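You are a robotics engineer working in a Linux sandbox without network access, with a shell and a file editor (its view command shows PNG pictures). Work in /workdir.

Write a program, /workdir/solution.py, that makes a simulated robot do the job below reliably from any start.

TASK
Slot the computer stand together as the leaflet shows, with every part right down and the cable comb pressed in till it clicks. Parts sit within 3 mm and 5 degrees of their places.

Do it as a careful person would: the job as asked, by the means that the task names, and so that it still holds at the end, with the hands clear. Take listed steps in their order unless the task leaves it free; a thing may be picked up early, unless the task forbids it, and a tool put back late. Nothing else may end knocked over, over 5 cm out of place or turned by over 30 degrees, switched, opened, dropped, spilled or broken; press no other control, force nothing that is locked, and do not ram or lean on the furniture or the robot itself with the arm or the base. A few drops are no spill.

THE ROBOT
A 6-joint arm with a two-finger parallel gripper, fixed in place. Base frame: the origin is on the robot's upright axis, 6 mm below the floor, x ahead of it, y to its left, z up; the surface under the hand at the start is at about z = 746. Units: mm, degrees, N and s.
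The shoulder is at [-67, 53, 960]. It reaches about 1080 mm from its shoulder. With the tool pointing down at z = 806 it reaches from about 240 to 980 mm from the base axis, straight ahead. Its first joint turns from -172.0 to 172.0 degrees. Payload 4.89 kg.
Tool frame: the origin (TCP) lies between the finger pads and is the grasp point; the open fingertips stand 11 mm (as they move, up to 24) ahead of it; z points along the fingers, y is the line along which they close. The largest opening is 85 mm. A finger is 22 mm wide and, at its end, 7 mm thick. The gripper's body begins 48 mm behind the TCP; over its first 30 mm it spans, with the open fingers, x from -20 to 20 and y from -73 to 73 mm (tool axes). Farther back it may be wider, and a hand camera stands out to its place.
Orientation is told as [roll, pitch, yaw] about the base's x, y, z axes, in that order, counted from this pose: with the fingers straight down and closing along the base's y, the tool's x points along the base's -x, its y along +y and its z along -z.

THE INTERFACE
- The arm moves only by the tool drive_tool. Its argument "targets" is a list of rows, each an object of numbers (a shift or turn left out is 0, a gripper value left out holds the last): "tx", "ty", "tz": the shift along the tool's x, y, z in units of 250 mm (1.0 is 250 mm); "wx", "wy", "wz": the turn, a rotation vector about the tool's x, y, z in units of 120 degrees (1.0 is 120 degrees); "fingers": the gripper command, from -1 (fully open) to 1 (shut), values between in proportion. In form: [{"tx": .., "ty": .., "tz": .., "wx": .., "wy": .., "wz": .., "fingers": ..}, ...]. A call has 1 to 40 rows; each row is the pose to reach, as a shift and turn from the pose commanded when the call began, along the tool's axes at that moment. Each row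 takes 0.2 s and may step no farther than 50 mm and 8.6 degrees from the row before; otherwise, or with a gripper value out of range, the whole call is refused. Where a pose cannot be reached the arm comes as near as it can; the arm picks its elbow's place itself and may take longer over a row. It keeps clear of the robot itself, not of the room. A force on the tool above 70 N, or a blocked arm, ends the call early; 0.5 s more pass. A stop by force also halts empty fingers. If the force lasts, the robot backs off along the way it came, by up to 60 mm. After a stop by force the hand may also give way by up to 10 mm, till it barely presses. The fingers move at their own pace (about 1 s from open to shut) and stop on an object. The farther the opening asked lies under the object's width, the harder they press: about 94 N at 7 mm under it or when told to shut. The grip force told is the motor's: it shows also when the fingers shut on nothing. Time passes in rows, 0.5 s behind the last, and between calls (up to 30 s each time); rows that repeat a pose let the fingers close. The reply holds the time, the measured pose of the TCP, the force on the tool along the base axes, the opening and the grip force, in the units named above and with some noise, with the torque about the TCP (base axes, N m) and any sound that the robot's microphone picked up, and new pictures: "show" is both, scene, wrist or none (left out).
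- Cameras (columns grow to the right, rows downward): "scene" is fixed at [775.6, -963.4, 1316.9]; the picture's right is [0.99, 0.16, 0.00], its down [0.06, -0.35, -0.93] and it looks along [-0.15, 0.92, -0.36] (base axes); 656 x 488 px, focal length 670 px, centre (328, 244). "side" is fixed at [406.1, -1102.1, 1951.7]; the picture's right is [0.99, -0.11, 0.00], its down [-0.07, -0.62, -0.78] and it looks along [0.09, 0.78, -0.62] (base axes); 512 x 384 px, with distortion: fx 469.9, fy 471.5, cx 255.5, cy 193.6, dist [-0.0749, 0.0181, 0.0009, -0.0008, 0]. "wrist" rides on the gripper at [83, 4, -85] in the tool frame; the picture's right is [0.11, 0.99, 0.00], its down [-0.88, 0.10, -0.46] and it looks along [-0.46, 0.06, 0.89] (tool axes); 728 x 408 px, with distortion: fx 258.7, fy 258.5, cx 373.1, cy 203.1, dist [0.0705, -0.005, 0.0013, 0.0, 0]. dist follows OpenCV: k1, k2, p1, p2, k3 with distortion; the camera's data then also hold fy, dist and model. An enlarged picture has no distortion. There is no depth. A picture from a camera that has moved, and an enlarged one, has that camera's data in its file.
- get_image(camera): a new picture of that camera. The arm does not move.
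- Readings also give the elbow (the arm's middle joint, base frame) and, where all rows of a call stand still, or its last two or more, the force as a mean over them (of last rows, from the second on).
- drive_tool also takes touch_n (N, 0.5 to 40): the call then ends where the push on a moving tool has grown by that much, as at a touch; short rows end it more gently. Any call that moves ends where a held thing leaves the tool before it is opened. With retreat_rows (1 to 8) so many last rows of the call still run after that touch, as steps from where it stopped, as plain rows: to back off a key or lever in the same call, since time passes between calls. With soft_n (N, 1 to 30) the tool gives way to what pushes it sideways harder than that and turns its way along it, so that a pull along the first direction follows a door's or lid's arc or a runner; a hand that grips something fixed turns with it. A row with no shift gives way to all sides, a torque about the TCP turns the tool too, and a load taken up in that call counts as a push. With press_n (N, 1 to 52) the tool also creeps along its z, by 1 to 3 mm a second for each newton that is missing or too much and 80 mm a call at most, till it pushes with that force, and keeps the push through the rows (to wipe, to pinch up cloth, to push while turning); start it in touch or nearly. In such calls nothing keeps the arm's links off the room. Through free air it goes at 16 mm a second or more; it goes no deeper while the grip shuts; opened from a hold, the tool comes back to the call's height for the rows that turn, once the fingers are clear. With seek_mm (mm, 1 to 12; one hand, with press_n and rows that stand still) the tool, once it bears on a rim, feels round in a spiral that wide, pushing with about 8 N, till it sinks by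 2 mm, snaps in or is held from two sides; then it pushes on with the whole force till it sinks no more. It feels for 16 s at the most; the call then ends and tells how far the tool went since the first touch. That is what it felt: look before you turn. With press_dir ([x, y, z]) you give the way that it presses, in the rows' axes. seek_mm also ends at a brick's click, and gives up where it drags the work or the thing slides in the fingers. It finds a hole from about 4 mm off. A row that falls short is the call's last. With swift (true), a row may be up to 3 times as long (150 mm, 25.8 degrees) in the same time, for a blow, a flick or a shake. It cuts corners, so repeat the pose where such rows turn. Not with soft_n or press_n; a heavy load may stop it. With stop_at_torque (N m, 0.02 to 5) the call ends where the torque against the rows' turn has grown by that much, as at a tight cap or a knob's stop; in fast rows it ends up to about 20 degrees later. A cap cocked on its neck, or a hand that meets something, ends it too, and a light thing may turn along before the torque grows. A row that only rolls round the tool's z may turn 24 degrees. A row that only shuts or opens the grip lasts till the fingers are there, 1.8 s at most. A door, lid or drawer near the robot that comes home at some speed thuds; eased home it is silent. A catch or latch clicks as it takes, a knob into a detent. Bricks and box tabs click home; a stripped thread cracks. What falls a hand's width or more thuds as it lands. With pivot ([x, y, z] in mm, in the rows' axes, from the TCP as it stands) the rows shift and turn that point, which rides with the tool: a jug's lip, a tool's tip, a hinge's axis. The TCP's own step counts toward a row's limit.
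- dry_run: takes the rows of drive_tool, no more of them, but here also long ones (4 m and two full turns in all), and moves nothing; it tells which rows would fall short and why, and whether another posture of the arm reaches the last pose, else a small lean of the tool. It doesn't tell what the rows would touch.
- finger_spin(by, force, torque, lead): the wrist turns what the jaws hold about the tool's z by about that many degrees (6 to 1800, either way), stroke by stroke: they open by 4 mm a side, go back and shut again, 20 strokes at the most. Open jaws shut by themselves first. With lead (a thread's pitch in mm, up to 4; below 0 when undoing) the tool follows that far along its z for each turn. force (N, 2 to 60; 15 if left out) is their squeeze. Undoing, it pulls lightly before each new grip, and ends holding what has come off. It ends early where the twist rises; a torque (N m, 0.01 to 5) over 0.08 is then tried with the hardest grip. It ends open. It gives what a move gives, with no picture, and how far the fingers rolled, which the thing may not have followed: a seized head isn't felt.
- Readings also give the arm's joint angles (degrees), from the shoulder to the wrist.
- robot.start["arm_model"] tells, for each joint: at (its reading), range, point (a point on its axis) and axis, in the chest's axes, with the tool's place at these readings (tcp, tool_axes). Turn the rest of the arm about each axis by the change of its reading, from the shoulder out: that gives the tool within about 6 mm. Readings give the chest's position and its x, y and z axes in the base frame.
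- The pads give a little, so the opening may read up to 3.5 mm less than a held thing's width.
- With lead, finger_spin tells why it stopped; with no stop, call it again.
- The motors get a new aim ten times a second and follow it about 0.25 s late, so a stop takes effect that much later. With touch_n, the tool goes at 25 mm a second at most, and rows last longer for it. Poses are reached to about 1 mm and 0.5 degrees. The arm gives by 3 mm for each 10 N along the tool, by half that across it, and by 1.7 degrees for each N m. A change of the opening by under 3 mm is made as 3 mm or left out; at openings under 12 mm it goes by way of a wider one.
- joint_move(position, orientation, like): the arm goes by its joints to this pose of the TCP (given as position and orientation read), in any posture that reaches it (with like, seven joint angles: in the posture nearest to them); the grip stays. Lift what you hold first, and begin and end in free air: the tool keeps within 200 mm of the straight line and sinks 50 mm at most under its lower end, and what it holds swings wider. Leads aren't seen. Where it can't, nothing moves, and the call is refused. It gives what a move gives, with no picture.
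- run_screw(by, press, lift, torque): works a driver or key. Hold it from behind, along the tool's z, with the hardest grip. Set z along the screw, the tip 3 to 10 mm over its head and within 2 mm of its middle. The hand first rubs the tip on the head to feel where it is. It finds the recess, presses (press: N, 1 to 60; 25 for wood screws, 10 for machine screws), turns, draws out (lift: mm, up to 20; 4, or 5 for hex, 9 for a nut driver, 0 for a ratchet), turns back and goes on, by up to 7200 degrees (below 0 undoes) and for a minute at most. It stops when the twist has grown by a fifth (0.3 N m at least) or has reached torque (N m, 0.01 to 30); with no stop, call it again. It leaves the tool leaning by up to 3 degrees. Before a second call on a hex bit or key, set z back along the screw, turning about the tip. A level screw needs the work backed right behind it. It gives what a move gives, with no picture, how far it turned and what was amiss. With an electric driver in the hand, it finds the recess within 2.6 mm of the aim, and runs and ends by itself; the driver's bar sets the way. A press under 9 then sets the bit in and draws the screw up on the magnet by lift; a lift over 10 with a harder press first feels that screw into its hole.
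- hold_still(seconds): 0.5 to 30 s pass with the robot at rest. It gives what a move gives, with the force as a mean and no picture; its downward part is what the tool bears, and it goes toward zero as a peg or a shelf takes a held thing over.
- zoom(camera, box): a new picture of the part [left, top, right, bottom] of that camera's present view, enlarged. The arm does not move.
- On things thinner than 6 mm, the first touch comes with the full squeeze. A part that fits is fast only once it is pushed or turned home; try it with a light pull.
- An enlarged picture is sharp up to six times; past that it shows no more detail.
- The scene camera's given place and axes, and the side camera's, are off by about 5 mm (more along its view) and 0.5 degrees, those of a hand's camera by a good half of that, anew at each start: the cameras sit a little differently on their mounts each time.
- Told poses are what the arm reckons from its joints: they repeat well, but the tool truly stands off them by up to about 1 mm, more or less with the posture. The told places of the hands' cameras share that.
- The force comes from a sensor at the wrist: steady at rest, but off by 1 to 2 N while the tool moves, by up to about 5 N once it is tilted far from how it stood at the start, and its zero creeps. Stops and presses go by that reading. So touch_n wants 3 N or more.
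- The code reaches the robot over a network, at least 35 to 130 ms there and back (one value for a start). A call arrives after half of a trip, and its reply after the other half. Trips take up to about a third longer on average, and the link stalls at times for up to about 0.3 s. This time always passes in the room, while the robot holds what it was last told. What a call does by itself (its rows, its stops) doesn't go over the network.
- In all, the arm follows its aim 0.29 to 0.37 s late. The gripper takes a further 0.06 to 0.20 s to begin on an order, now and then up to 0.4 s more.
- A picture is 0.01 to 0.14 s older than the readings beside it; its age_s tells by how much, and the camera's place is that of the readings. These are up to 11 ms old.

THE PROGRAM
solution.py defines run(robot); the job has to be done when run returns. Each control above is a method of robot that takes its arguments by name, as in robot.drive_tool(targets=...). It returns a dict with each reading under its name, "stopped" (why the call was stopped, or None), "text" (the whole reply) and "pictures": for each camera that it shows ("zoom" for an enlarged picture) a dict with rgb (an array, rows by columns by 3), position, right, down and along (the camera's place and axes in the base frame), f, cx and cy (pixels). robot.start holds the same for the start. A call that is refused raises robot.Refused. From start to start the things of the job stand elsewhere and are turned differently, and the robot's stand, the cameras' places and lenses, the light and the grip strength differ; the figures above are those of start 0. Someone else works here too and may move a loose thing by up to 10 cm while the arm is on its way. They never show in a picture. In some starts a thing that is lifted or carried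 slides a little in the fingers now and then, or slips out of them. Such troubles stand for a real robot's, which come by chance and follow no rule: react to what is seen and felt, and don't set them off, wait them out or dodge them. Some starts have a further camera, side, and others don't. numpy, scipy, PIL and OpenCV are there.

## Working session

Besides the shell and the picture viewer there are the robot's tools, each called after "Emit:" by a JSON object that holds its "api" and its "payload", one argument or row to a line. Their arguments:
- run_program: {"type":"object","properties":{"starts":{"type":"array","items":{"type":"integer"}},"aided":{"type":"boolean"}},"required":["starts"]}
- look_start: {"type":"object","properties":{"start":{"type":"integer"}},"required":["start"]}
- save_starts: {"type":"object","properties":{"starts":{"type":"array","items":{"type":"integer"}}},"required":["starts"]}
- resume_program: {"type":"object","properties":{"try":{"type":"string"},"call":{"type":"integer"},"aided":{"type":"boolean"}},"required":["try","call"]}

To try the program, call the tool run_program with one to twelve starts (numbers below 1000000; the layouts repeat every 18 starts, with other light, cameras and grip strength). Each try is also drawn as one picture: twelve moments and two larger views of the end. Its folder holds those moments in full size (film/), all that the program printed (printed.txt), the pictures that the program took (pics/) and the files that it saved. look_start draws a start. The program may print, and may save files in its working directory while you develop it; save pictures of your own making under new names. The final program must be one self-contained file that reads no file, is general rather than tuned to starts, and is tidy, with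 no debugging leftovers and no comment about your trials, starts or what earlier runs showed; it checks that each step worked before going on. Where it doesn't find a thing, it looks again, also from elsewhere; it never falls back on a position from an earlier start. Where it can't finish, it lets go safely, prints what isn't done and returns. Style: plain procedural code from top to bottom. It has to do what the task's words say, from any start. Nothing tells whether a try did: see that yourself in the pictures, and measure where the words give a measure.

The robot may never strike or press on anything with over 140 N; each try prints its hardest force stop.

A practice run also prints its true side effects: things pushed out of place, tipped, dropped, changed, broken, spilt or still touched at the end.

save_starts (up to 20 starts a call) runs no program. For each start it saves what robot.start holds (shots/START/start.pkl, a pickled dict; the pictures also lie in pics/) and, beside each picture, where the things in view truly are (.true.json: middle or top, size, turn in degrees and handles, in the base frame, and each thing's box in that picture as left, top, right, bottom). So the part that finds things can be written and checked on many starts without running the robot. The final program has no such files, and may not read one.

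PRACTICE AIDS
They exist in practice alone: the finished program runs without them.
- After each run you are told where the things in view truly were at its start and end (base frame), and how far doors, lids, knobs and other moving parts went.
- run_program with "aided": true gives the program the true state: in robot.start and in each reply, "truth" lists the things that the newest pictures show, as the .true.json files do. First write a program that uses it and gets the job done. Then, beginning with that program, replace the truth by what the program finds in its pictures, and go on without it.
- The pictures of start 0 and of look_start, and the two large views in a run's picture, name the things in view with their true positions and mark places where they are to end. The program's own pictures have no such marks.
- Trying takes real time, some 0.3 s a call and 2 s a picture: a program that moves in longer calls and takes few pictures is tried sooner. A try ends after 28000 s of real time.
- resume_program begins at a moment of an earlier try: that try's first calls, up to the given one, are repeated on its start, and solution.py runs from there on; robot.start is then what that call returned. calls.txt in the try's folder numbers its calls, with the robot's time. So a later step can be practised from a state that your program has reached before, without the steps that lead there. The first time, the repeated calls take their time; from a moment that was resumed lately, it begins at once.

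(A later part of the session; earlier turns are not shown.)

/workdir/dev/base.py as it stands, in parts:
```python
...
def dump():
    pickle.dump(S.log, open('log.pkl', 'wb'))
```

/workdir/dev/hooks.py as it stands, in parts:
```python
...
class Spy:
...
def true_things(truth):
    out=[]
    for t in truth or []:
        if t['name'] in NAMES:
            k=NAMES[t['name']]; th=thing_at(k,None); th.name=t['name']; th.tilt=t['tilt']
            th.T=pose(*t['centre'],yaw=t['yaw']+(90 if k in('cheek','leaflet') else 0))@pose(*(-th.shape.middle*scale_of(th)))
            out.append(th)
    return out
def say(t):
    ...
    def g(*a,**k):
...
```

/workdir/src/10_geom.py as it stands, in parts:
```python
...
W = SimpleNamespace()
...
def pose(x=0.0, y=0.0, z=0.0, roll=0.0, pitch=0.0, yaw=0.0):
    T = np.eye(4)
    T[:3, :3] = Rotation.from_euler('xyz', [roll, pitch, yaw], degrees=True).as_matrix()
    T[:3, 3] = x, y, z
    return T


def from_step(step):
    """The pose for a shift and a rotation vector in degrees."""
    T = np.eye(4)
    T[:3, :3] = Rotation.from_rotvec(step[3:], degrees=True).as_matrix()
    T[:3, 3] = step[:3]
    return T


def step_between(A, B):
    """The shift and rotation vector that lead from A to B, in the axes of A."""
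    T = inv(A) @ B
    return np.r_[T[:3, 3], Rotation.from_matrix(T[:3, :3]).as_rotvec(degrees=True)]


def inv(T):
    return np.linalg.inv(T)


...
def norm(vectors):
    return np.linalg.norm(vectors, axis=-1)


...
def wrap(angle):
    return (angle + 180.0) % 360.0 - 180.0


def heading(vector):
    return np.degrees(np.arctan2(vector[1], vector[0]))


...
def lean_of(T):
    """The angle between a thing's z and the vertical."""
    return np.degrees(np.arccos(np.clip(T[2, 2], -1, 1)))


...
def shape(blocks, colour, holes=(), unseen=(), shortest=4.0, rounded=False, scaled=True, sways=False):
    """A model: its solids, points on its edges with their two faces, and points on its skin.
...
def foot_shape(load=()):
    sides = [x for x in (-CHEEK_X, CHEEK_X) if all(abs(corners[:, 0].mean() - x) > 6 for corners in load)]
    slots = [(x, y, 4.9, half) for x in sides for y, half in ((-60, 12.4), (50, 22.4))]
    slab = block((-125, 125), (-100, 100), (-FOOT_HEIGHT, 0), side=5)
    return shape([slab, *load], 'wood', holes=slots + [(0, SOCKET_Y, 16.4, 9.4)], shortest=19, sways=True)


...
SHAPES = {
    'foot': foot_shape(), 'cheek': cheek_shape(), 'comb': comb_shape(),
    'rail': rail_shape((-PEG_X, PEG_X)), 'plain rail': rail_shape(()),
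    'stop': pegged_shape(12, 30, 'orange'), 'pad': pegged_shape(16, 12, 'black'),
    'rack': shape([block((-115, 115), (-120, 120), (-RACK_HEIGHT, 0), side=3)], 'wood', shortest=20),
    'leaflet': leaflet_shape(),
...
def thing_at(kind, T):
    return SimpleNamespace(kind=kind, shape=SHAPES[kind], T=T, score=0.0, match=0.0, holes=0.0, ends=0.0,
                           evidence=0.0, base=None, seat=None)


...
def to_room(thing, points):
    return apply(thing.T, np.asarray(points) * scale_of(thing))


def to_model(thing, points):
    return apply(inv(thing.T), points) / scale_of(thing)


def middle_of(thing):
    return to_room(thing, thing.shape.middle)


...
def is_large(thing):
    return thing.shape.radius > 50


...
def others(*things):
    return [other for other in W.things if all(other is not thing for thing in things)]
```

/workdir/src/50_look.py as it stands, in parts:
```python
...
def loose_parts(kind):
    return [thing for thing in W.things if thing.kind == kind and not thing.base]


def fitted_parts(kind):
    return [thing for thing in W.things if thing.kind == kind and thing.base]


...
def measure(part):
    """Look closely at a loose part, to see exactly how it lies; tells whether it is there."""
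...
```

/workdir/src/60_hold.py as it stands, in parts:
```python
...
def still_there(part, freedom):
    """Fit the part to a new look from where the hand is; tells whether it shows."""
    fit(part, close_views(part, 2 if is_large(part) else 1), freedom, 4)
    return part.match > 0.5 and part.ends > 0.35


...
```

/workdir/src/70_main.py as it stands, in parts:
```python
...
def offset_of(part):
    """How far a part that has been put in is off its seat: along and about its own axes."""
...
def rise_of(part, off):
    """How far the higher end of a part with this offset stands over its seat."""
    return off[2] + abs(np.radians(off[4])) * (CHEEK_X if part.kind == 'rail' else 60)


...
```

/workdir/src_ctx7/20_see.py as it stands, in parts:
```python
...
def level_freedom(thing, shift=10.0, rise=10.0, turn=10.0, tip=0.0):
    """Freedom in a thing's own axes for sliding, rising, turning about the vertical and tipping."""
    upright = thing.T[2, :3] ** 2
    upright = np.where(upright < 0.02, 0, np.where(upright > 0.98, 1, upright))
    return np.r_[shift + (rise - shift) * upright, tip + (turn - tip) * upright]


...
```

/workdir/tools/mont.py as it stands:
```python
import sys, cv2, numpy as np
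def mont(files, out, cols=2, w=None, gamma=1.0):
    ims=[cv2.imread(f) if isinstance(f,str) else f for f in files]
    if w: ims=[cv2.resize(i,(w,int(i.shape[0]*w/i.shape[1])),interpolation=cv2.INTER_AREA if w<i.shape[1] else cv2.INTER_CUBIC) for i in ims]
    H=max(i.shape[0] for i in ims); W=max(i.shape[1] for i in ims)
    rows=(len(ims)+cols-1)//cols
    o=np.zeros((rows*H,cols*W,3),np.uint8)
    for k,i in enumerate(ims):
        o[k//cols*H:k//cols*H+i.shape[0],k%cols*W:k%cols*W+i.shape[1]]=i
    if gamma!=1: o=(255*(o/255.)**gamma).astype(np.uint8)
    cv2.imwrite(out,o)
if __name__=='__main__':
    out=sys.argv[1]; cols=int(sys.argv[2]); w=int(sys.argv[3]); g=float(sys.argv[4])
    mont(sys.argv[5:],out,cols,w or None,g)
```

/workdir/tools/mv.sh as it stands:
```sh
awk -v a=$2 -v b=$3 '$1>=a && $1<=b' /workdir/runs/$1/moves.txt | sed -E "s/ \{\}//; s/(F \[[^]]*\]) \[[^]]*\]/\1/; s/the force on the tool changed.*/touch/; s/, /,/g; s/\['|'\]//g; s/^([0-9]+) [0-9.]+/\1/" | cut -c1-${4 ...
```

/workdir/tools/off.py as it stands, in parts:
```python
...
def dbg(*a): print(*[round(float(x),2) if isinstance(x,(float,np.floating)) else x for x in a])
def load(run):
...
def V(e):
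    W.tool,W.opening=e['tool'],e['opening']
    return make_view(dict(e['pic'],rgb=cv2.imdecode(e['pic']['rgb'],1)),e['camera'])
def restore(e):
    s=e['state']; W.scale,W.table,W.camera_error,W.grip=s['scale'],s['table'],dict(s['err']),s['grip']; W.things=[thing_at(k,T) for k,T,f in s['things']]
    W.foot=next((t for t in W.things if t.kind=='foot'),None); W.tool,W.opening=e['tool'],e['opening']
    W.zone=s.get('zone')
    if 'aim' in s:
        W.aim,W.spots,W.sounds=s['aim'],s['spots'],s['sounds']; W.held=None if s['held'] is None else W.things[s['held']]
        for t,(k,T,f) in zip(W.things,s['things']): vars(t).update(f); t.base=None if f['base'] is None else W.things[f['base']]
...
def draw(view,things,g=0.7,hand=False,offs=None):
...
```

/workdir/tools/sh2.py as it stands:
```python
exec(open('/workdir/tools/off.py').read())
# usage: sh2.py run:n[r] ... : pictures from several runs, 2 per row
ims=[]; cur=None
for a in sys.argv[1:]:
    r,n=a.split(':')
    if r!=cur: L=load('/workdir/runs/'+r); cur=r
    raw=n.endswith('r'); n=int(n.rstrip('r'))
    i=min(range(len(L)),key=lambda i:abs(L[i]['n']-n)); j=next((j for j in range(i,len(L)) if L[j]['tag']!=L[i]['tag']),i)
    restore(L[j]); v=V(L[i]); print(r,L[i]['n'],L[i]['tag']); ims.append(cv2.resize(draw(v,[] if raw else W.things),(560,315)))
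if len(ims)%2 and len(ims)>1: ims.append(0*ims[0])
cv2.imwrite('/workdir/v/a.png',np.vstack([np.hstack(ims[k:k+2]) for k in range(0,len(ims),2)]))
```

```bash
cd /workdir; sh tools/rep.sh 053 | cut -c1-1100
```

```text
== 053_start120
m0.92  s0.987 | cc@81| fc@121| sc@159| ~1.2/0.9 mr@224| fr@268| rr@313| mr@320| fr@326| rr@332| TT| fs@364| ss@397| fp@429| sp@461| ~1.0/1.0 mr@499| fr@505| rr@511| mr@517| fr@524| rr@531| TT|
  533 VERDICT 10 worst 1.5 real 817 robot 587 cpu 95 pics 244 clock 747
== 053_start126
m0.96  s1.051 | cc@79| f3.0 p-0.3 fc@119| sc@158| mr@206| fr@256| rr@305| mr@313| fr@321| rr@329| TT| fs@361| ss@394| fp@427| sp@461| mr@476| fr@484| rr@492| TT|
  494 VERDICT 10 worst 1.4 real 778 robot 544 cpu 90 pics 232 clock 735
== 053_start127
m0.89  s0.997 | cc@80| fc@118| sc@157| f15.7 p2.6 off@199[3.6,0.0,4.4,0.0,1.8,0.1] ~3.7/5.0 ~-4.1/2.9 off@229[-2.5,0.1,4.9,-0.0,2.4,0.1] PRESS_ON@247 off@254[-3.1,0.2,4.8,-0.0,2.4,0.1] ~-5.0/2.4 ~-0.9/3.8 ~-3.8/2.3 off@306[-2.3,0.1,4.9,-0.0,2.4,0.0] P!6.7 P!6.7 P!6.8 P!6.7 P!6.3 STRAIGHTEN@351 off@358[-1.4,0.0,4.5,0.0,2.6,0.1] ~-3.0/1.6 PRESS_ON@385 off@392[-1.9,-0.0,4.9,0.0,2.4,0.1] ~-3.5/1.6 ~-0.4/2.2 off@424[0.4,0.2,4.5,0.0,2.4,0.1] P!6.5 P!6.3 P!6.6 P!6.6 P!5.8 STRAIGHTEN@468 off@475[0.3,0.1,4.3,0.0,2.6,0.0] ~-0.8/2.3 PRESS_ON@501 off@508[-1.2,0.1,4.8,0.0,2.4,0.0] ~-2.6/2.3 P!6.5 P!6.5 P!6.7 P!6.6 P!6.1 STRAIGHTEN@561 off@568[-0.5,-0.2,5.3,-0.0,2.1,0.0] ~-1.7/2.5 PRESS_ON@593 off@600[-0.8,-0.1,4.8,0.0,2.4,0.1] ~-2.0/2.5 P!7.0 P!6.8 P!7.0 P!7.2 P!6.7 STRAIGHTEN@651 off@658[-0.9,-0.4,4.9,-0.0,2.4,0.1] ~-2.6/2.2 PRESS_ON@684 off@691[-0.9,-0.2,4.7,0.0,2.4,0.2] ~-2.1/2.4 f7.1 P!7.0 P!7.0 P!7.0 P!7.0 P!7.0 STRAIGHTEN@746 off@753[-2.9,-0.3,8.4,-0.0,0.3,-0.2] ~1.5/6.8 ~-3.6/0.3 ~-0.9/2.7 o ... ,0.0] ~-1.1/0.2 f3.6 p2.0 STRAIGHTEN@990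 !!990 install GiveUp it does not sit right;
  992 VERDICT 10 worst 345.1 cheek[1.4, 0.1, -0.0]t2 cheek[1.8, -0.1, -0.0]t2 rail[307.9, 23.6, -87.6]t0 rail[2.2, 0.4, 3.5]t2 rail[189.3, 23.4, -87.6]t0 stop[5.1, -132.6, -62.3]t0 stop[-156.9, -47.8, -56.3]t0 pad[-327.2, 14.2, -108.6]t0 pad[-216.9, -187.4, -102.6]t0 real 1705 robot 1475 cpu 99 pics 276 clock 1509
== 053_start128
m0.91  s0.937 | f-0.5 p-2.0 cc@80| f2.0 p0.7 fc@119| f2.6 p0.8 sc@163| f4.6 P!1.8 off@206[-0.5,0.8,4.1,-0.0,-2.3,0.6] PRESS_ON@233 off@240[0.6,0.6,4.1,0.0,-2.5,0.5] ~-1.5/-2.0 off@271[-0.6,-0.7,4.3,-0.0,-1.2,0.3] f6.7 P!6.5 P!6.6 P!1.9 STRAIGHTEN@310 off@317[-0.7,0.5,4.5,0.0,2.3,-0.5] ~1.9/1.2 off@348[0.8,-0.8,4.2,-0.0,1.1,-0.4] PRESS_ON@368 ~1.5/1.0 mr@405| f6.6 P!1.0 ~3.8/3.2 ~-1.4/-1.6 ~1.3/0.7 fr@500| f3.6 p0.3 ~1.2/0.7 rr@572| off@579[0.5,0.4,1.8,-0.0,2.6,0.3] PRESS_ON@599 ~1.5/1.3 mr@636| PRESS_ON@662 fr@676| rr@683| off@690[-1.9,1.0,-0.0,-0.0,-1.6,-0.1] PRESS_ON@711 ~1.2/0.7 mr@748| fr@755| rr@762| mr@769| fr@776| rr@783| TT| fs@816| ss@848| f7.4 f7.4 f7.5 f7.8 fp@900| f6.9 f7.8 f9.2 f7.6 f9.3 f7.6 f9.4 f9.5 f8.5 f3.2 P!3.1 P!2.8 P!2.9 P!2.5 sp@987| ~1.4/0.9 mr@1024| PRESS_ON@1052 fr@1067| PRESS_ON@1092 rr@1106| mr@1113| fr@1120| rr@1127| TT|
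  1129 VERDICT 10 worst 1.4 real 1857 robot 1590 cpu 147 pics 443 clock 1589
== 053_start129
m0.88  s0.994 | cc@80| fc@118| sc@157| f2.5 p-1.1 mr@206| f4.9 p0.3 fr@255| rr@302| mr@309| fr@316| rr@323| TT| fs@356| ss@390| fp@422| sp@456| mr@471| fr@478| rr@485| TT|
  487 VERDICT 10 worst 0.8 real 755 robot 535 cpu 86 pics 223 clock 696
== 053_start130
m0.91  s0.948 | !!60 measure_seat it slipped out of the fingers; cc@118| f3.3 p-0.8 fc@157| f2.3 p-0.2 sc@197| mr@243| f1.4 p-5.2 fr@294| f1.9 P!1.8 rr@344| mr@351| fr@358| rr@366| TT| fs@399| ss@432| !!444 measure_seat it slipped out of the fingers; f7.8 f7.9 f7.9 fp@511| off@544[2.1,-0.2,0.0,-0.0,-0.0,-0.3] p-0.3 STRAIGHTEN@559 sp@565| off@572[-1.1,0.2,1.5,0.0,-0.5,-0.2] ~1.2/1.2 off@604[-0.0,0.8,1.7,-0.0,-0.4,0.1] PRESS_ON@625 off@632[-1.4,0.8,1.9,-0.0,-1.1,0.4] PRESS_ON@660 off@667[-0.0,0.7,1.8,-0.0,-0.4,0.1] mr@675| fr@682| rr@690| mr@698| fr@706| rr@714| TT|
  716 VERDICT 10 worst 1.3 real 1145 robot 883 cpu 119 pics 307 clock 1055
== 053_start131
m0.89  s1.043 | cc@79| f6.4 p0.3 fc@120| f2.8 P!1.4 sc@161| mr@206| fr@253| rr@299| mr@306| fr@313| rr@320| TT| fs@353| ss@386| fp@419| sp@453| mr@468| fr@476| rr@484| TT|
  486 VERDICT 10 worst 1.1 real 766 robot 540 cpu 90 pics 222 clock 719
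== 053_start132
m0.97  s1.004 | cc@80| fc@120| sc@161| f5.5 p0.8 mr@208| fr@256| ~1.3/1.0 rr@330| mr@337| fr@344| rr@351| TT| f1.2 P!1.2 fs@388| ss@422| fp@454| sp@487| mr@502| fr@509| rr@515| TT|
  517 VERDICT 10 worst 1.2 real 826 robot 599 cpu 90 pics 228 clock 791
== 053_start133
m0.88  s1.072 | cc@79| fc@118| sc@157| mr@207| fr@256| !!265 pick it has moved; notthere@274:rail rr@342| mr@350| off@358[0.7,-0.7,2.8,-0.0,0.4,-0.1] PRESS_ON@379 fr@395| rr@403| mr@411| fr@419| rr@427| TT| fs@460| ss@494| off@528[-1.6,0.1,0.2,-0.0,0.0,-1.4] fp@528| sp@563| mr@579| fr@587| rr@595| TT|
  597 VERDICT 10 worst 0.8 real 891 robot 640 cpu 113 pics 285 clock 879
== 053_start134
m0.93  s0.943 | cc@82| fc@120| !!135 measure_seat it slipped out of the fingers; sc@197| f0.9 p-2.6 ~-2.3/-2.9 ~1.4/1.0 mr@282| !!299 measure_seat it slipped out of the fingers; TURN_UP@351 notthere@351:rail notthere@371:rail notthere@376:rail notthere@382:rail notthere@388:rail notthere@433:rail notthere@438:rail notthere@442:rail notthere@448:rail notthere@474:rail notthere@478:rail notthere@483:rail notthere@488:rail fr@535| notthere@578:rail notthere@583:rail notthere@589:rail notthere@615:rail notthere@619:rail notthere@624:rail notthere@632:rail !!632 fetch GiveUp it was not found;
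  634 VERDICT 10 worst 274.5 rail[-208.0, -51.9, 80.5]t90 stop[-98.9, -130.7, -59.3]t0 stop[-142.5, 29.0, -54.3]t0 pad[-23.9, -253.0, -103.7]t0 pad[-198.2, -94.3, -97.7]t0 real 1057 robot 723 cpu 185 pics 291 clock 1160
== 053_start135
m0.91  s1.009 | cc@79| fc@117| f2.5 p0.2 sc@157| f1.7 P!1.7 mr@207| fr@256| rr@305| off@313[-0.5,0.6,1.8,0.0,-0.9,0.5] PRESS_ON@332 off@340[-0.6,0.7,1.8,-0.0,-0.7,0.5] PRESS_ON@367 off@375[-0.7,0.6,1.7,0.0,-0.9,0.5] PRESS_ON@403 off@411[-0.7,0.4,1.8,0.0,-1.0,0.6] mr@419| fr@427| rr@435| mr@443| fr@451| rr@459| TT| fs@492| ss@527| fp@559| sp@591| mr@607| fr@615| rr@623| TT|
  625 VERDICT 10 worst 1.8 real 1012 robot 768 cpu 105 pics 286 clock 875
== 053_start136
m0.89  s1.061 | cc@80| fc@118| sc@157| mr@208| off@253[-0.6,-0.7,2.5,-0.0,-0.5,0.1] PRESS_ON@280 fr@296| rr@346| mr@354| off@362[-1.4,-1.1,3.8,-0.0,-1.1,-0.0] PRESS_ON@382 fr@398| rr@406| mr@414| off@422[-0.5,-0.9,2.5,-0.0,-0.6,0.1] PRESS_ON@443 fr@459| rr@467| mr@475| off@483[-0.2,-1.1,1.8,-0.0,-0.4,0.1] fr@483| rr@491| TT| f7.6 f7.7 f7.8 f7.8 f7.8 f-1.4 p-3.0 fs@545| ss@577| fp@610| sp@645| mr@661| off@669[-0.3,-0.9,3.0,0.0,-0.2,-0.1] PRESS_ON@688 fr@704| rr@712| mr@720| fr@728| rr@736| TT|
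  738 VERDICT 10 worst 1.4 real 1132 robot 873 cpu 117 pics 341 clock 1074
```

```bash
cd /workdir && awk '$1+0>=160 && $1+0<=256' runs/053_start127/dbg.txt | sed -E 's/ s0\.[0-9]+//; s/ +/ /g' | cut -c1-130; sh tools/mv.sh 053_start127 180 192 160; python3 tools/sh2.py 053_start127:193 053_start127:197 053_start127:203 053_start127:207 053_start127:219 053_start127:223
```

```text
162 measure rail(754,208,751 l0 m0.92 h0.03 e0.86 true+0-0-1) -> True
162 plan rail(754,208,751 l0 m0.92 h0.03 e0.86 true+0-0-1) -> grasp at <45,-0,8.8> w20 o36 tw0 #0
165 still_there rail(754,209,751 l0 m0.96 h0.00 e0.90 true+0-1-1) -> True
171 still_there rail(754,208,750 l0 m0.93 h0.00 e0.90 true+0-0+0) -> True
177 fit_foot -> True foot(603,427,739 l0 m0.95 h0.81 e0.94 true-0-1-0)
180 measure_grip rail(604,428,862 l0 m0.87 h0.00 e0.90 true+0+0+1) [44.3 0.2 10.5]
180 refit cheek(631,337,795 l0 m0.82 h0.00 e0.88 true+0-1-0)
180 refit cheek(576,518,795 l0 m0.83 h0.00 e0.74 true-0-1-0)
182 feel_down -> 15.7
189 push <616,385,837.1> 42 -> True height 2.6
199 fit_foot -> True foot(603,427,739 l0 m0.94 h0.71 e0.97 true-0-0-0)
199 offset_of rail(604,424,819 l2 m0.87 h0.00 e0.90 true+1-0-0) -> [3.6 0. 4.4 0. 1.8 0.1]
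202 fit_foot -> True foot(603,428,739 l0 m0.73 h0.68 e0.50 true-0-1-0)
202 refit cheek(631,335,795 l3 m0.82 h0.00 e0.88 true+1-1+1)
202 sway_of cheek(631,335,795 l3 m0.82 h0.00 e0.88 true+1-1+1) -> 3.7
205 fit_foot -> True foot(603,427,739 l0 m0.85 h0.79 e0.84 true-0-0-0)
205 refit cheek(577,515,795 l4 m0.83 h0.00 e0.74 true+0-0+1)
205 sway_of cheek(577,515,795 l4 m0.83 h0.00 e0.74 true+0-0+1) -> 5.0
216 press_and_draw [ 0.3 1. 41. ]
219 fit_foot -> True foot(603,428,739 l0 m0.73 h0.76 e0.51 true-0-1-0)
219 refit cheek(630,340,795 l3 m0.82 h0.00 e0.88 true+1-1+1)
219 sway_of cheek(630,340,795 l3 m0.82 h0.00 e0.88 true+1-1+1) -> -4.1
222 fit_foot -> True foot(603,428,739 l0 m0.86 h0.81 e0.85 true-0-1-0)
222 refit cheek(576,517,795 l2 m0.83 h0.00 e0.74 true-0-1-0)
222 sway_of cheek(576,517,795 l2 m0.83 h0.00 e0.74 true-0-1-0) -> 2.9
229 fit_foot -> True foot(604,428,739 l0 m0.94 h0.76 e0.92 true-1-1-0)
229 offset_of rail(603,430,820 l2 m0.87 h0.00 e0.90 true+0-0-1) -> [-2.5 0.1 4.9 -0. 2.4 0.1]
238 press_and_draw [-0.1 -0.3 47.8]
247 press_and_draw [ 0.5 1.2 40.6]
247 press_on rail(603,430,820 l2 m0.87 h0.00 e0.90 true+0+1-1)
254 fit_foot -> True foot(604,428,739 l0 m0.95 h0.71 e0.97 true+0-1-0)
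254 offset_of rail(603,431,820 l2 m0.87 h0.00 e0.90 true+0-0-1) -> [-3.1 0.2 4.8 -0. 2.4 0.1]
180 measure_grip 1 [616.7,385.4,884.5] [-0.1,-0.2,106.9] F [0.1,0.1,-1.3] w 20.0 49.2 j7 -83.7 []
181 feel_down 3 [616.6,385.2,865.1] [-0.1,-0.2,106.9] F [-0.6,-0.3,-1.5] w 20.0 49.5 j7 -83.7 []
182 feel_down 12 {'touch_n': 8} [617.3,383.7,852.8] [-0.1,-0.2,106.9] F [-0.4,-2.2,-0.3] w 20.0 49.9 j7 -83.8 ["stopped in row 8: touch
183 insert 1 [616.9,384.3,853.7] [-0.2,-0.2,106.7] F [1.2,-2.8,1.3] w 20.0 50.0 j7 -83.6 []
184 push 2 [617.3,383.1,852.2] [-0.2,-0.7,106.8] F [-1.1,-7.6,7.2] w 20.0 49.9 j7 -84.0 []
185 push 2 [617.3,382.0,849.1] [-0.5,-0.7,106.6] F [-1.3,-7.4,11.9] w 20.0 49.7 j7 -83.8 []
186 push 2 [617.2,382.3,840.6] [-0.1,-0.6,106.8] F [1.5,-6.5,6.4] w 20.0 49.7 j7 -84.0 []
187 push 2 [617.8,381.2,838.5] [-0.1,-1.3,106.8] F [-1.2,-6.4,10.8] w 20.0 50.0 j7 -84.3 []
188 push 2 [617.7,380.4,837.9] [-0.1,-1.2,106.8] F [-0.7,-7.5,19.3] w 20.0 49.7 j7 -84.4 []
189 push 3 [617.3,382.4,839.7] [-0.1,-0.3,106.9] F [0.8,-8.6,6.0] w 20.0 48.9 j7 -83.9 []
190 let_go 1 [617.3,382.4,839.7] [-0.1,-0.3,106.9] F [0.3,-0.3,-0.5] w 36.0 0.0 j7 -83.9 []
191 let_go 2 [616.0,384.8,852.4] [0.0,0.2,106.9] F [0.2,-0.2,-1.0] w 36.0 0.1 j7 -83.6 []
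192 let_go 3 [616.2,384.7,897.3] [0.0,0.2,106.9] F [-0.9,-0.6,-1.2] w 36.0 0.0 j7 -83.6 []
053_start127 194 install/offset_of
053_start127 196 install/offset_of
053_start127 202 install/set_upright/sway_of
053_start127 205 install/set_upright/sway_of
053_start127 219 install/set_upright/sway_of
053_start127 222 install/set_upright/sway_of
```

View /workdir/v/a.png

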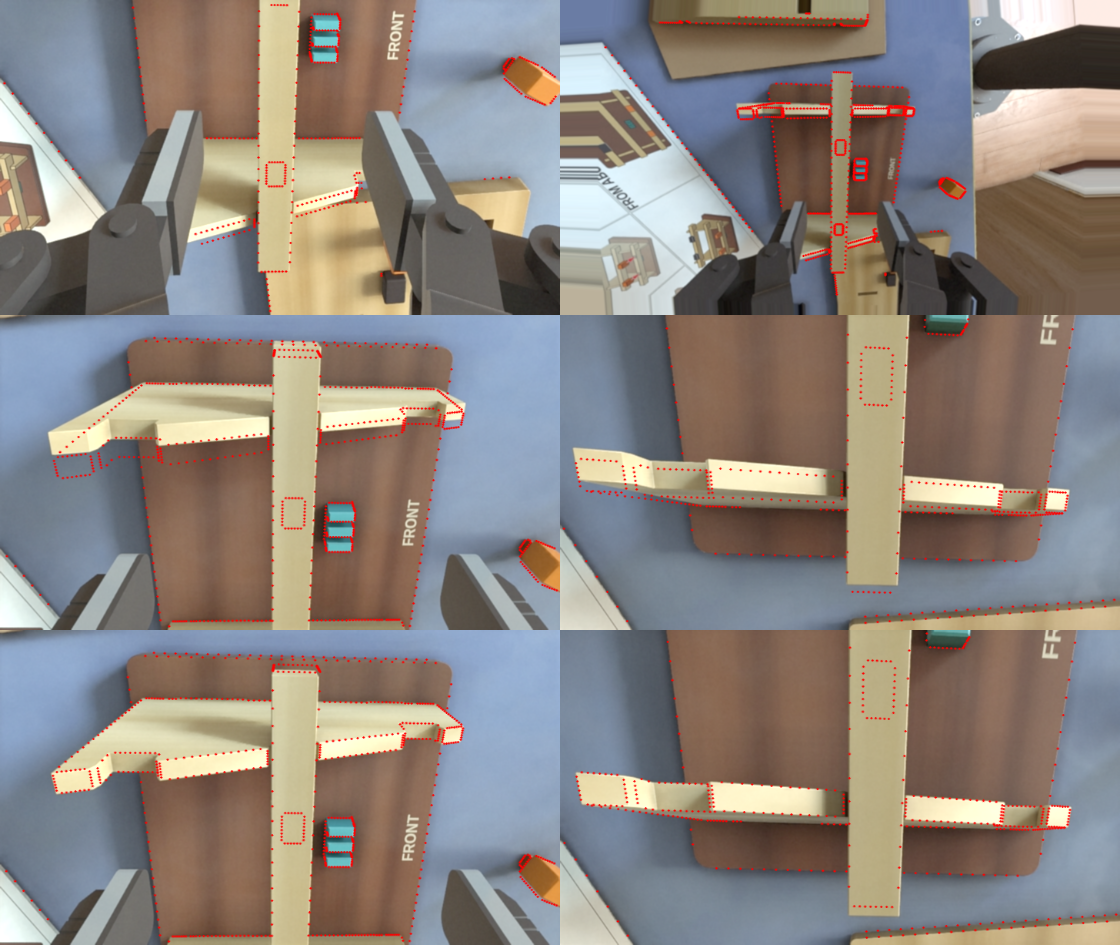

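```bash
cd /workdir; grep calibrate runs/05[13]_start128/dbg.txt runs/053_start13[056]/dbg.txt | cut -d: -f2 | cut -c1-150; awk '$1+0>=860 && $1+0<=930' runs/053_start128/dbg.txt | grep -E "plan|fit|grip" | sed -E 's/ s0\.[0-9]+//; s/ +/ /g' | cut -c1-130; awk '$1+0>=495 && $1+0<=525' runs/053_start136/dbg.txt | grep -E "plan|fit|grip" | sed -E 's/ s0\.[0-9]+//; s/ +/ /g' | cut -c1-130;  awk '$1+0>=299 && $1+0<=392' runs/053_start134/dbg.txt | sed -E 's/ +/ /g' | cut -c1-260; python3 tools/sh2.py 053_start134:347 053_start134:348 053_start134:350 053_start134:351
```

```text
26 calibrate foot(592,427,753 l0 s0.00 m0.90 h0.87 e0.99 true+0+0-0) s0.936 [ 2.9 -3.1  1.5 -0.  -0.4 -0.4]
26 calibrate foot(592,427,753 l0 s0.00 m0.91 h0.87 e0.98 true+0+0-0) s0.937 [ 2.7 -3.   1.4 -0.  -0.3 -0.5]
26 calibrate foot(638,376,754 l0 s0.00 m0.91 h0.84 e0.97 true+0+2+1) s0.948 [ 2.1  1.3  3.1 -0.1  0.3 -0.2]
26 calibrate foot(642,499,753 l0 s0.00 m0.91 h0.80 e0.94 true+1-0+0) s1.009 [ 1.1  1.6  0.9  0.2  0.2 -0.3]
26 calibrate foot(435,516,751 l0 s0.00 m0.89 h0.88 e0.95 true+0-1-0) s1.061 [-1.4 -1.8  4.2  0.5 -0.2  0.2]
865 fit_foot -> True foot(593,429,753 l0 m0.94 h0.50 e0.50 true-0-0-0)
867 measure_grip pad(589,346,894 l0 m0.88 true-1+1+1) [-0.1 -0.1 28.4]
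867 refit rail(550,382,846 l0 m0.88 h0.84 e0.82 true+0+0-0)
874 fit_foot -> True foot(593,429,753 l0 m0.93 h0.46 e0.50 true-0-0-0)
876 measure_grip pad(589,347,892 l0 m0.88 true-2+1+2) [-0.1 -0.3 28.7]
876 refit rail(550,382,846 l0 m0.88 h0.84 e0.82 true-0+0-0)
900 fit_foot -> True foot(593,430,753 l0 m0.77 h0.31 e0.86 true+0-1-0)
905 plan pad(140,646,755 l10 m0.83 true+1+1+1) -> grasp at <-0,0,26.1> w19 o35 tw0 #1
917 fit_foot -> True foot(594,430,753 l0 m0.69 h0.81 e0.59 true-1-1-0)
919 measure_grip pad(511,417,893 l1 m0.70 true+1-1+1) [ 0. -0.1 26.6]
919 refit rail(550,382,846 l0 m0.88 h0.84 e0.82 true-0-0+0)
926 fit_foot -> True foot(594,430,753 l0 m0.68 h0.57 e0.57 true-1-1-0)
928 measure_grip pad(512,416,894 l1 m0.65 true+0-0+0) [ 0. -0.3 26. ]
928 refit rail(551,382,846 l0 m0.88 h0.84 e0.82 true-1-0+0)
495 plan stop(289,662,769 l0 m0.88 true+0-1-0) -> grasp at <0,-0,36.4> w21 o37 tw0 #1
507 fit_foot -> True foot(438,515,752 l0 m0.85 h0.00 e0.50 true-2+1-1)
509 measure_grip stop(419,425,868 l1 m0.89 true-0+0+0) [-0.1 -0.1 36.5]
509 refit rail(382,468,809 l0 m0.91 h0.89 e0.50 true+0-1-3)
516 fit_foot -> True foot(437,516,752 l0 m0.83 h0.56 e0.50 true-1+0-1)
518 measure_grip stop(419,425,867 l1 m0.90 true-0+0-0) [-0.1 0.1 36.5]
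518 refit rail(382,468,809 l0 m0.91 h0.89 e0.50 true+0-1-3)
299 lose rail(779,72,889 l0 s0.00 m0.85 h0.92 e0.79 true+3+12-122)
299 !! measure_seat Setback it slipped out of the fingers
313 likeliest rail -> [rail(811,39,767 l1 s0.70 m0.67 h0.59 e0.67 true+0+0+2) rail(782,84,766 l87 s0.62 m0.65 h0.54 e0.67 true+0-0+1) rail(835,54,767 l0 s0.46 m0.47 h0.04 e0.25 true-24-15+2)] 8s
319 measure rail(812,39,767 l1 s0.00 m0.85 h0.88 e0.83 true-1-0+2) -> True
319 likeliest rail -> [rail(782,84,766 l88 s0.66 m0.65 h0.54 e0.67 true+0-0+1) rail(804,104,766 l88 s0.46 m0.46 h0.02 e0.28 true-22-20+1)] 8s
323 measure rail(782,84,766 l90 s0.00 m0.82 h0.00 e0.79 true-0-0+1) -> True
327 measure rail(782,84,766 l90 s0.00 m0.82 h0.00 e0.77 true-0-0+1) -> True
327 plan rail(782,84,766 l90 s0.00 m0.82 h0.00 e0.77 true-0-0+1)
327 plan rail(782,84,766 l90 s0.00 m0.82 h0.00 e0.77 true-0-0+1) -> grasp at <-53,18,-11.3> w23 o39 tw0 #200
331 still_there rail(781,84,766 l90 s0.00 m0.87 h0.00 e0.77 true+1-0+1) -> True
337 still_there rail(782,84,766 l90 s0.00 m0.80 h0.00 e0.83 true-0-0+1) -> True
344 measure_grip rail(385,462,918 l90 s0.00 m0.84 h0.00 e0.83 true+0+0+1) [-57.5 18.6 -10.9]
351 set_down <391,450,889.8>
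351 turn_up rail(390,462,887 l90 s0.00 m0.84 h0.00 e0.83 true-0-0+0) 4s
351 measure rail(390,462,887 l90 s0.00 m0.84 h0.00 e0.83 true-0-0+0) -> False
351 lose rail(390,462,887 l90 s0.00 m0.84 h0.00 e0.83 true-0-0+0)
357 likeliest rail -> [] 4s
366 likeliest rail -> [rail(343,257,880 l165 s0.49 m0.24 h0.00 e0.21 true+47+205+7) rail(188,316,864 l158 s0.52 m0.09 h0.00 e0.14 true+202+146+23) rail(360,280,879 l47 s0.48 m0.24 h0.18 e0.08 true+30+182+8) rail(204,341,867 l154 s0.48 m0.10 h0.00 e0.14 true+18
371 measure rail(343,257,880 l165 s0.49 m0.24 h0.00 e0.21 true+47+205+7) -> False
376 measure rail(188,316,864 l158 s0.52 m0.09 h0.00 e0.14 true+202+146+23) -> False
382 measure rail(360,280,879 l47 s0.48 m0.24 h0.18 e0.08 true+30+182+8) -> False
388 measure rail(204,341,867 l154 s0.48 m0.10 h0.00 e0.14 true+186+121+20) -> False
053_start134 343 install/turn_up/set_down/measure_grip
053_start134 343 install/turn_up/set_down/measure_grip
053_start134 353 install/fetch/recover/second_views
053_start134 353 install/fetch/recover/second_views
```

View /workdir/v/a.png

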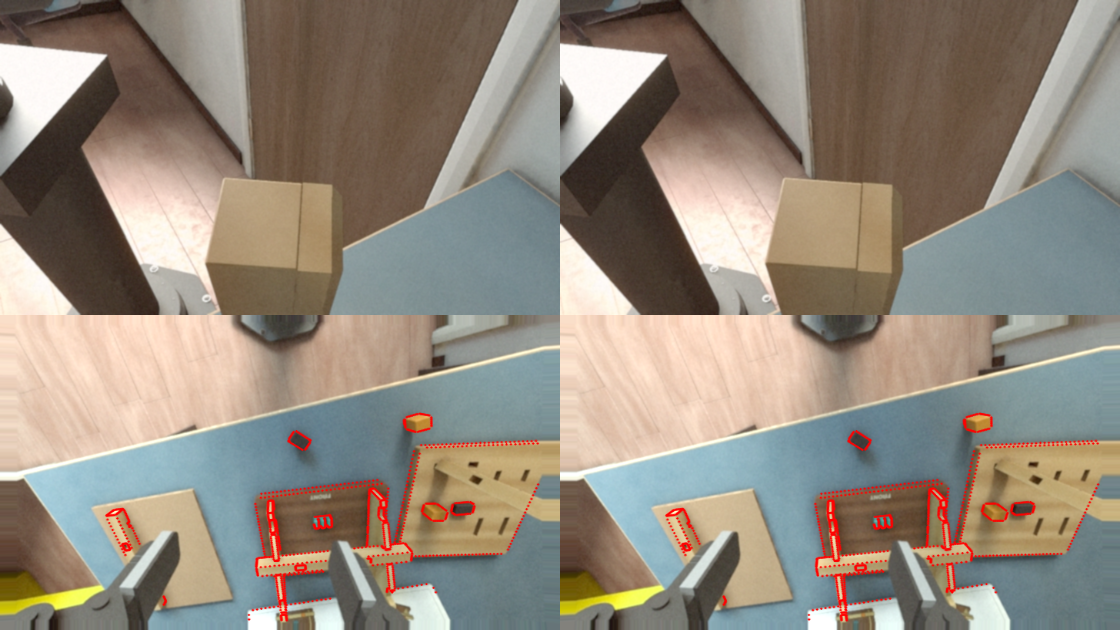

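```bash
cd /workdir && cat > tools/t_measure.py <<'E'
exec(open('/workdir/tools/off.py').read())
from itertools import groupby
travel=lambda *a:None
runs=sorted(sum([glob.glob(f'/workdir/runs/{r}_*') for r in sys.argv[2].split(',')],[]))[int(sys.argv[1])::2]; R=[]; ims=[]
for run in runs:
    L=load(run); lines=open(run+'/dbg.txt').read().split('\n')
    for k,l in enumerate(lines):
        m=re.match(r'(\d+) +measure (pad|stop|comb)\((-?\d+),(-?\d+),(\d+).*True',l)
        if not m: continue
        n=int(m[1]); g=[e for e in L if e['n']<=n and e['tag'].endswith('measure')][-2:]
        vs=[V(e) for e in g]; restore(g[-1]); look_at=lambda *a:[vs]; c=np.array(m.groups()[2:],float)
        p=min([t for t in W.things if t.kind==m[2]]+[thing_at(m[2],pose(*c+9))],key=lambda t:norm(middle_of(t)-c))
        TT=true_things([t for e in g for t in e['truth']]); tr=min((t for t in TT if t.kind==p.kind),key=lambda t:norm(middle_of(t)-c))
        ok=measure(p); d=middle_of(tr)-middle_of(p); tilt=lean_of(p.T); yaw=wrap(2*(heading(p.T[:2,0])-heading(tr.T[:2,0])))/2; mt=p.match
        s=[e for e in L if n<e['n']<n+5 and e['tag'].endswith('still_there')]; d2=d
        if s and ok:
            v=[V(s[0])]; close_views=lambda *a:v; still_there(p,level_freedom(p,3,0,1)); d2=middle_of(tr)-middle_of(p)
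        R.append(np.r_[d,d2])
        if not ok or abs(tilt-tr.tilt)>2 or abs(yaw)>2.5 and tilt<5 or norm(d2[:2])>1.9 or abs(d[2])>2.2: print(run[-12:],n,p.kind,ok,d.round(1),d2.round(1),f'tilt {tr.tilt}/{tilt:.0f} yaw {yaw:.1f} m{mt:.2f} {p.match:.2f}',flush=True); ims+=[cv2.resize(draw(v,[p]),(373,210)) for v in vs]*(abs(tilt-tr.tilt)>2)
print(len(R),np.std(R,0))
if ims: cv2.imwrite(f'/workdir/v/m{sys.argv[1]}.png',np.vstack([np.hstack(ims[k:k+2]) for k in range(0,min(len(ims),8),2)]))
E
sed -i 's/\*(abs(tilt-tr.tilt)>2)$/*int(abs(tilt-tr.tilt)>2)/' tools/t_measure.py; rm -f v/m?.png; export OMP_NUM_THREADS=1 OPENBLAS_NUM_THREADS=1; time (python3 tools/t_measure.py 0 051,053 & python3 tools/t_measure.py 1 051,053; wait); ls v/m?.png
```

```text
053_start128 905 pad True [0.7 0.9 0.6] [0.8 0.7 0.6] tilt 0/10 yaw -0.3 m0.83 0.87
053_start130 86 comb True [-0.5  1.8  0.8] [-0.5  1.8  0.8] tilt 0/1 yaw 0.1 m0.90 0.90
053_start130 403 stop True [0.  1.1 2. ] [-0.1  2.   2. ] tilt 0/0 yaw -0.4 m0.91 0.88
053_start130 515 pad True [-1.3  1.8  1. ] [-1.1  1.7  1. ] tilt 0/0 yaw 0.0 m0.93 0.93
053_start132 355 stop True [-0.5  0.3  2.2] [ 0.8 -0.8  2.2] tilt 0/0 yaw -0.6 m0.79 0.85
51 [0.45 0.58 0.74 0.46 0.62 0.74]
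60 [0.41 0.71 0.81 0.42 0.83 0.81]
v/m1.png
real	0m56.126s
user	1m45.516s
sys	0m2.066s
```

View /workdir/v/m1.png

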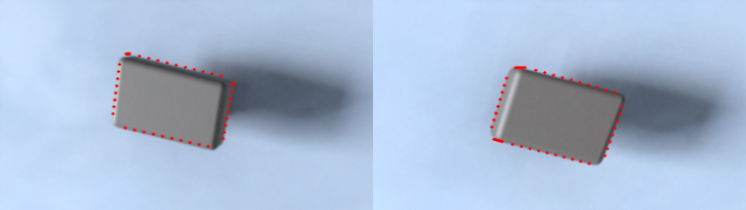

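```bash
cd /workdir && cat > /tmp/t3.py <<'E'
exec(open('/workdir/tools/off.py').read())
L=load('/workdir/runs/053_start128'); g=[e for e in L if e['n']<=905 and e['tag'].endswith('measure')][-2:]
vs=[V(e) for e in g]; restore(g[-1]); look_at=lambda *a:[vs]; p=loose_parts('pad')[0]; W.robot.truth=g[-1]['truth']
_fit=fit
def fit(t,*a,**k):
    r=_fit(t,*a,**k); print(say(t),round(t.evidence,1)); return r
measure(p)
E
python3 /tmp/t3.py; python3 tools/sh2.py 053_start136:356 053_start136:360 053_start136:357 053_start136:361 053_start136:358 053_start136:362 >/dev/null
```

```text
pad(140,647,755 l0 s0.52 m0.72 true+1-0+1) 14.1
pad(138,644,755 l51 s0.43 m0.67 true+3+3+1) 1.1
pad(142,649,760 l0 s0.41 m0.66 true-1-2-4) 7.4
pad(140,647,765 l180 s0.39 m0.48 true+1-0-9) -15.1
pad(139,646,764 l51 s0.39 m0.63 true+2+1-8) -3.2
pad(142,649,761 l0 s0.39 m0.58 true-1-2-5) -0.6
pad(144,649,757 l50 s0.37 m0.68 true-3-2-1) 2.3
pad(144,649,757 l50 s0.36 m0.67 true-3-2-1) 1.0
pad(140,646,755 l10 s0.00 m0.83 true+1+1+1) 17.3
pad(140,647,755 l0 s0.00 m0.73 true+1-0+1) 14.4
```

View /workdir/v/a.png

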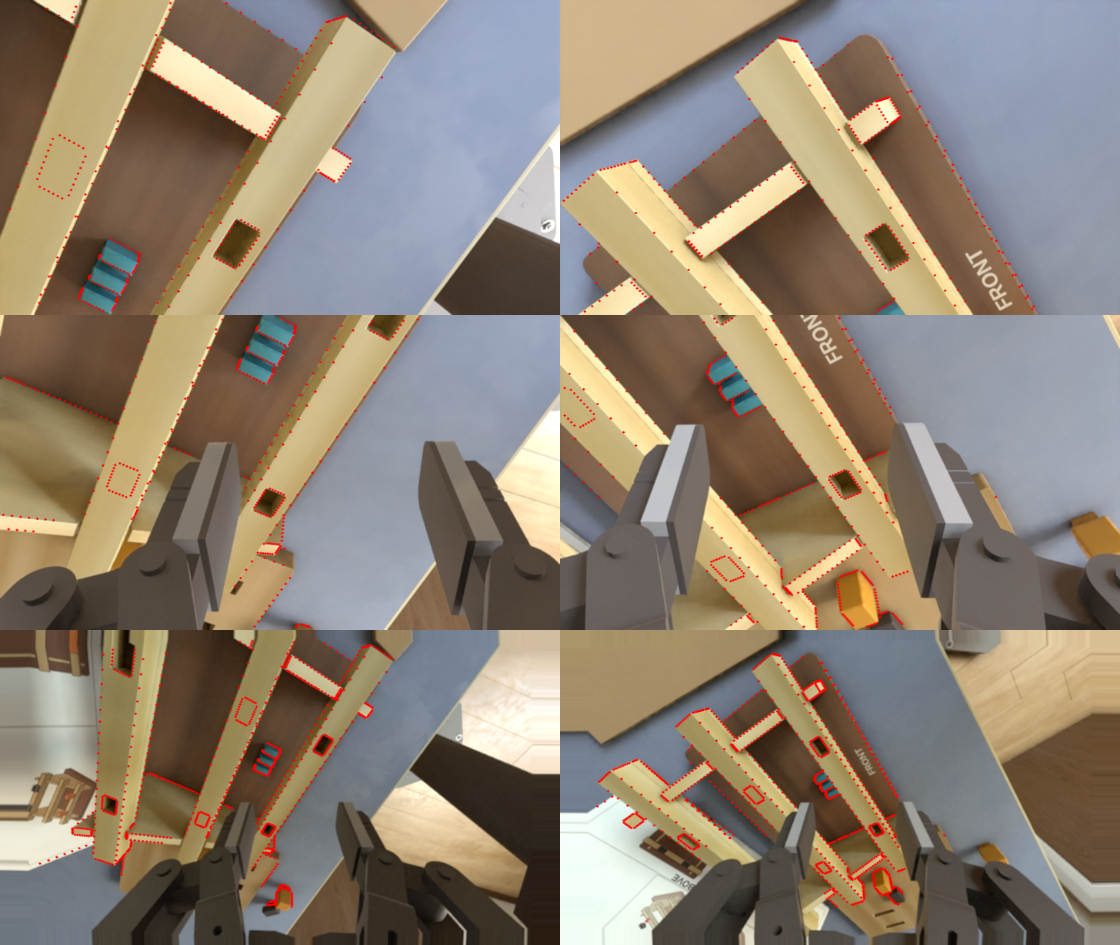

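```bash
cd /workdir && cat > tools/t_rise.py <<'E'
exec(open('/workdir/tools/off.py').read())
travel=lambda *a:None; find_foot_again=lambda:None
def al(shape_of,keep_x=True,reach=3):
    def align(views,thing):
        seen=thing_at('foot',W.foot.T); seen.shape,parts=shape_of()
        if fit(seen,views,level_freedom(seen,1,0,0.3),reach,blockers=others(*parts))>0.45:
            st=step_between(W.foot.T,seen.T)*[keep_x,1,1,1,1,1]
            for v in views: v.told=W.foot.T@inv(W.foot.T@from_step(st))@v.told
    return align
C={}
def blocks(parts): return [to_model(W.foot,to_room(p,h.points)) for p in parts for h in p.shape.hulls]
def s_comp():
    parts=[t for t in others(P) if t.base is W.foot and is_large(t)]
    if 'c' not in C: C['c']=foot_shape(blocks(parts))
    return C['c'],parts+[W.foot]
def s_cheeks():
    parts=fitted_parts('cheek')
    if 'k' not in C: C['k']=shape(blocks(parts),'wood',sways=True)
    return C['k'],parts
def s_all():
    parts=fitted_parts('cheek')+[W.foot]
    if 'a' not in C: C['a']=shape(blocks(parts),'wood',sways=True,shortest=8)
    return C['a'],parts
VAR={'foot':align,'none':lambda *a:None,'comp':al(s_comp),'cheeks':al(s_cheeks),'cheeks2':al(s_cheeks,reach=1.5),'all':al(s_all),'all2':al(s_all,reach=1.5)}
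runs=sorted(glob.glob('/workdir/runs/05[13]_*'))[int(sys.argv[1])::2]; R=[]
_raised=raised; _ff=fit_foot
for run in runs:
    L=load(run); got=0
    for l in open(run+'/dbg.txt'):
        m=re.match(r'(\d+) +offset_of rail\((-?\d+),(-?\d+),(\d+)',l)
        if not m or got>=9: continue
        g=[e for e in L if e['n']<=int(m[1]) and e['tag'].endswith('offset_of')][-6:]; restore(g[0]); TT=true_things([t for e in g for t in e['truth']])
        for r in fitted_parts('rail'):
            if abs(r.seat[1,3])<1: r.shape=SHAPES['plain rail']
        P=min(fitted_parts('rail'),key=lambda t:norm(middle_of(t)-np.array(m.groups()[1:],float)))
        true=lambda p:min((t for t in TT if t.kind==p.kind),key=lambda t:norm(middle_of(t)-middle_of(p)))
        if true(P).tilt>0 or true(P).T[2,3]-true(W.foot).T[2,3]-P.seat[2,3]>1.1: continue
        got+=1; vs=[V(e) for e in g]; told=[v.told for v in vs]; look_at=lambda *a:[vs[:3],vs[3:]]; _ff(vs); fit_foot=lambda *a:True; T0=P.T; row=[]; C.clear()
        raised=lambda T,h:_raised(T,h if h in(4,9) else 0)
        for name,align in VAR.items():
            for v,t in zip(vs,told): v.told=t
            P.T=T0; off=offset_of(P); row.append([off[1],off[2],off[4],rise_of(P,off*[1,1,0,1,1,1])+max(0,off[2])])
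        R.append((run[-12:],int(m[1]),np.array(row)))
pickle.dump((list(VAR),R),open(f'/workdir/v/rise{sys.argv[1]}.pkl','wb'))
E
cat > tools/t_rise.sh <<'E'
export OMP_NUM_THREADS=1 OPENBLAS_NUM_THREADS=1
python3 tools/t_rise.py 0 & python3 tools/t_rise.py 1; wait
python3 - <<'P'
import pickle,numpy as np
np.set_printoptions(precision=2,suppress=True)
(N,A),(_,B)=[pickle.load(open(f'/workdir/v/rise{k}.pkl','rb')) for k in (0,1)]
for tag in sorted({r[0][:3] for r in A+B}):
    X=np.array([r[2] for r in A+B if r[0].startswith(tag)]); print(tag,len(X))
    for k,n in enumerate(N): print(' ',n.ljust(8),'mean y,z,p',X[:,k,:3].mean(0),'sd',X[:,k,:3].std(0),'rise>1.7:',(X[:,k,3]>1.7).sum(),'max',X[:,k,3].max().round(1),'min z',X[:,k,1].min().round(1))
P
E
time sh tools/t_rise.sh
```

```text
Traceback (most recent call last):
  File "/workdir/tools/t_rise.py", line 35, in <module>
    P=min(fitted_parts('rail'),key=lambda t:norm(middle_of(t)-np.array(m.groups()[1:],float)))
ValueError: min() iterable argument is empty
Traceback (most recent call last):
  File "/workdir/tools/t_rise.py", line 35, in <module>
    P=min(fitted_parts('rail'),key=lambda t:norm(middle_of(t)-np.array(m.groups()[1:],float)))
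ValueError: min() iterable argument is empty
Traceback (most recent call last):
  File "<stdin>", line 3, in <module>
FileNotFoundError: [Errno 2] No such file or directory: '/workdir/v/rise0.pkl'

real	3m24.859s
user	6m20.219s
sys	0m1.041s
```

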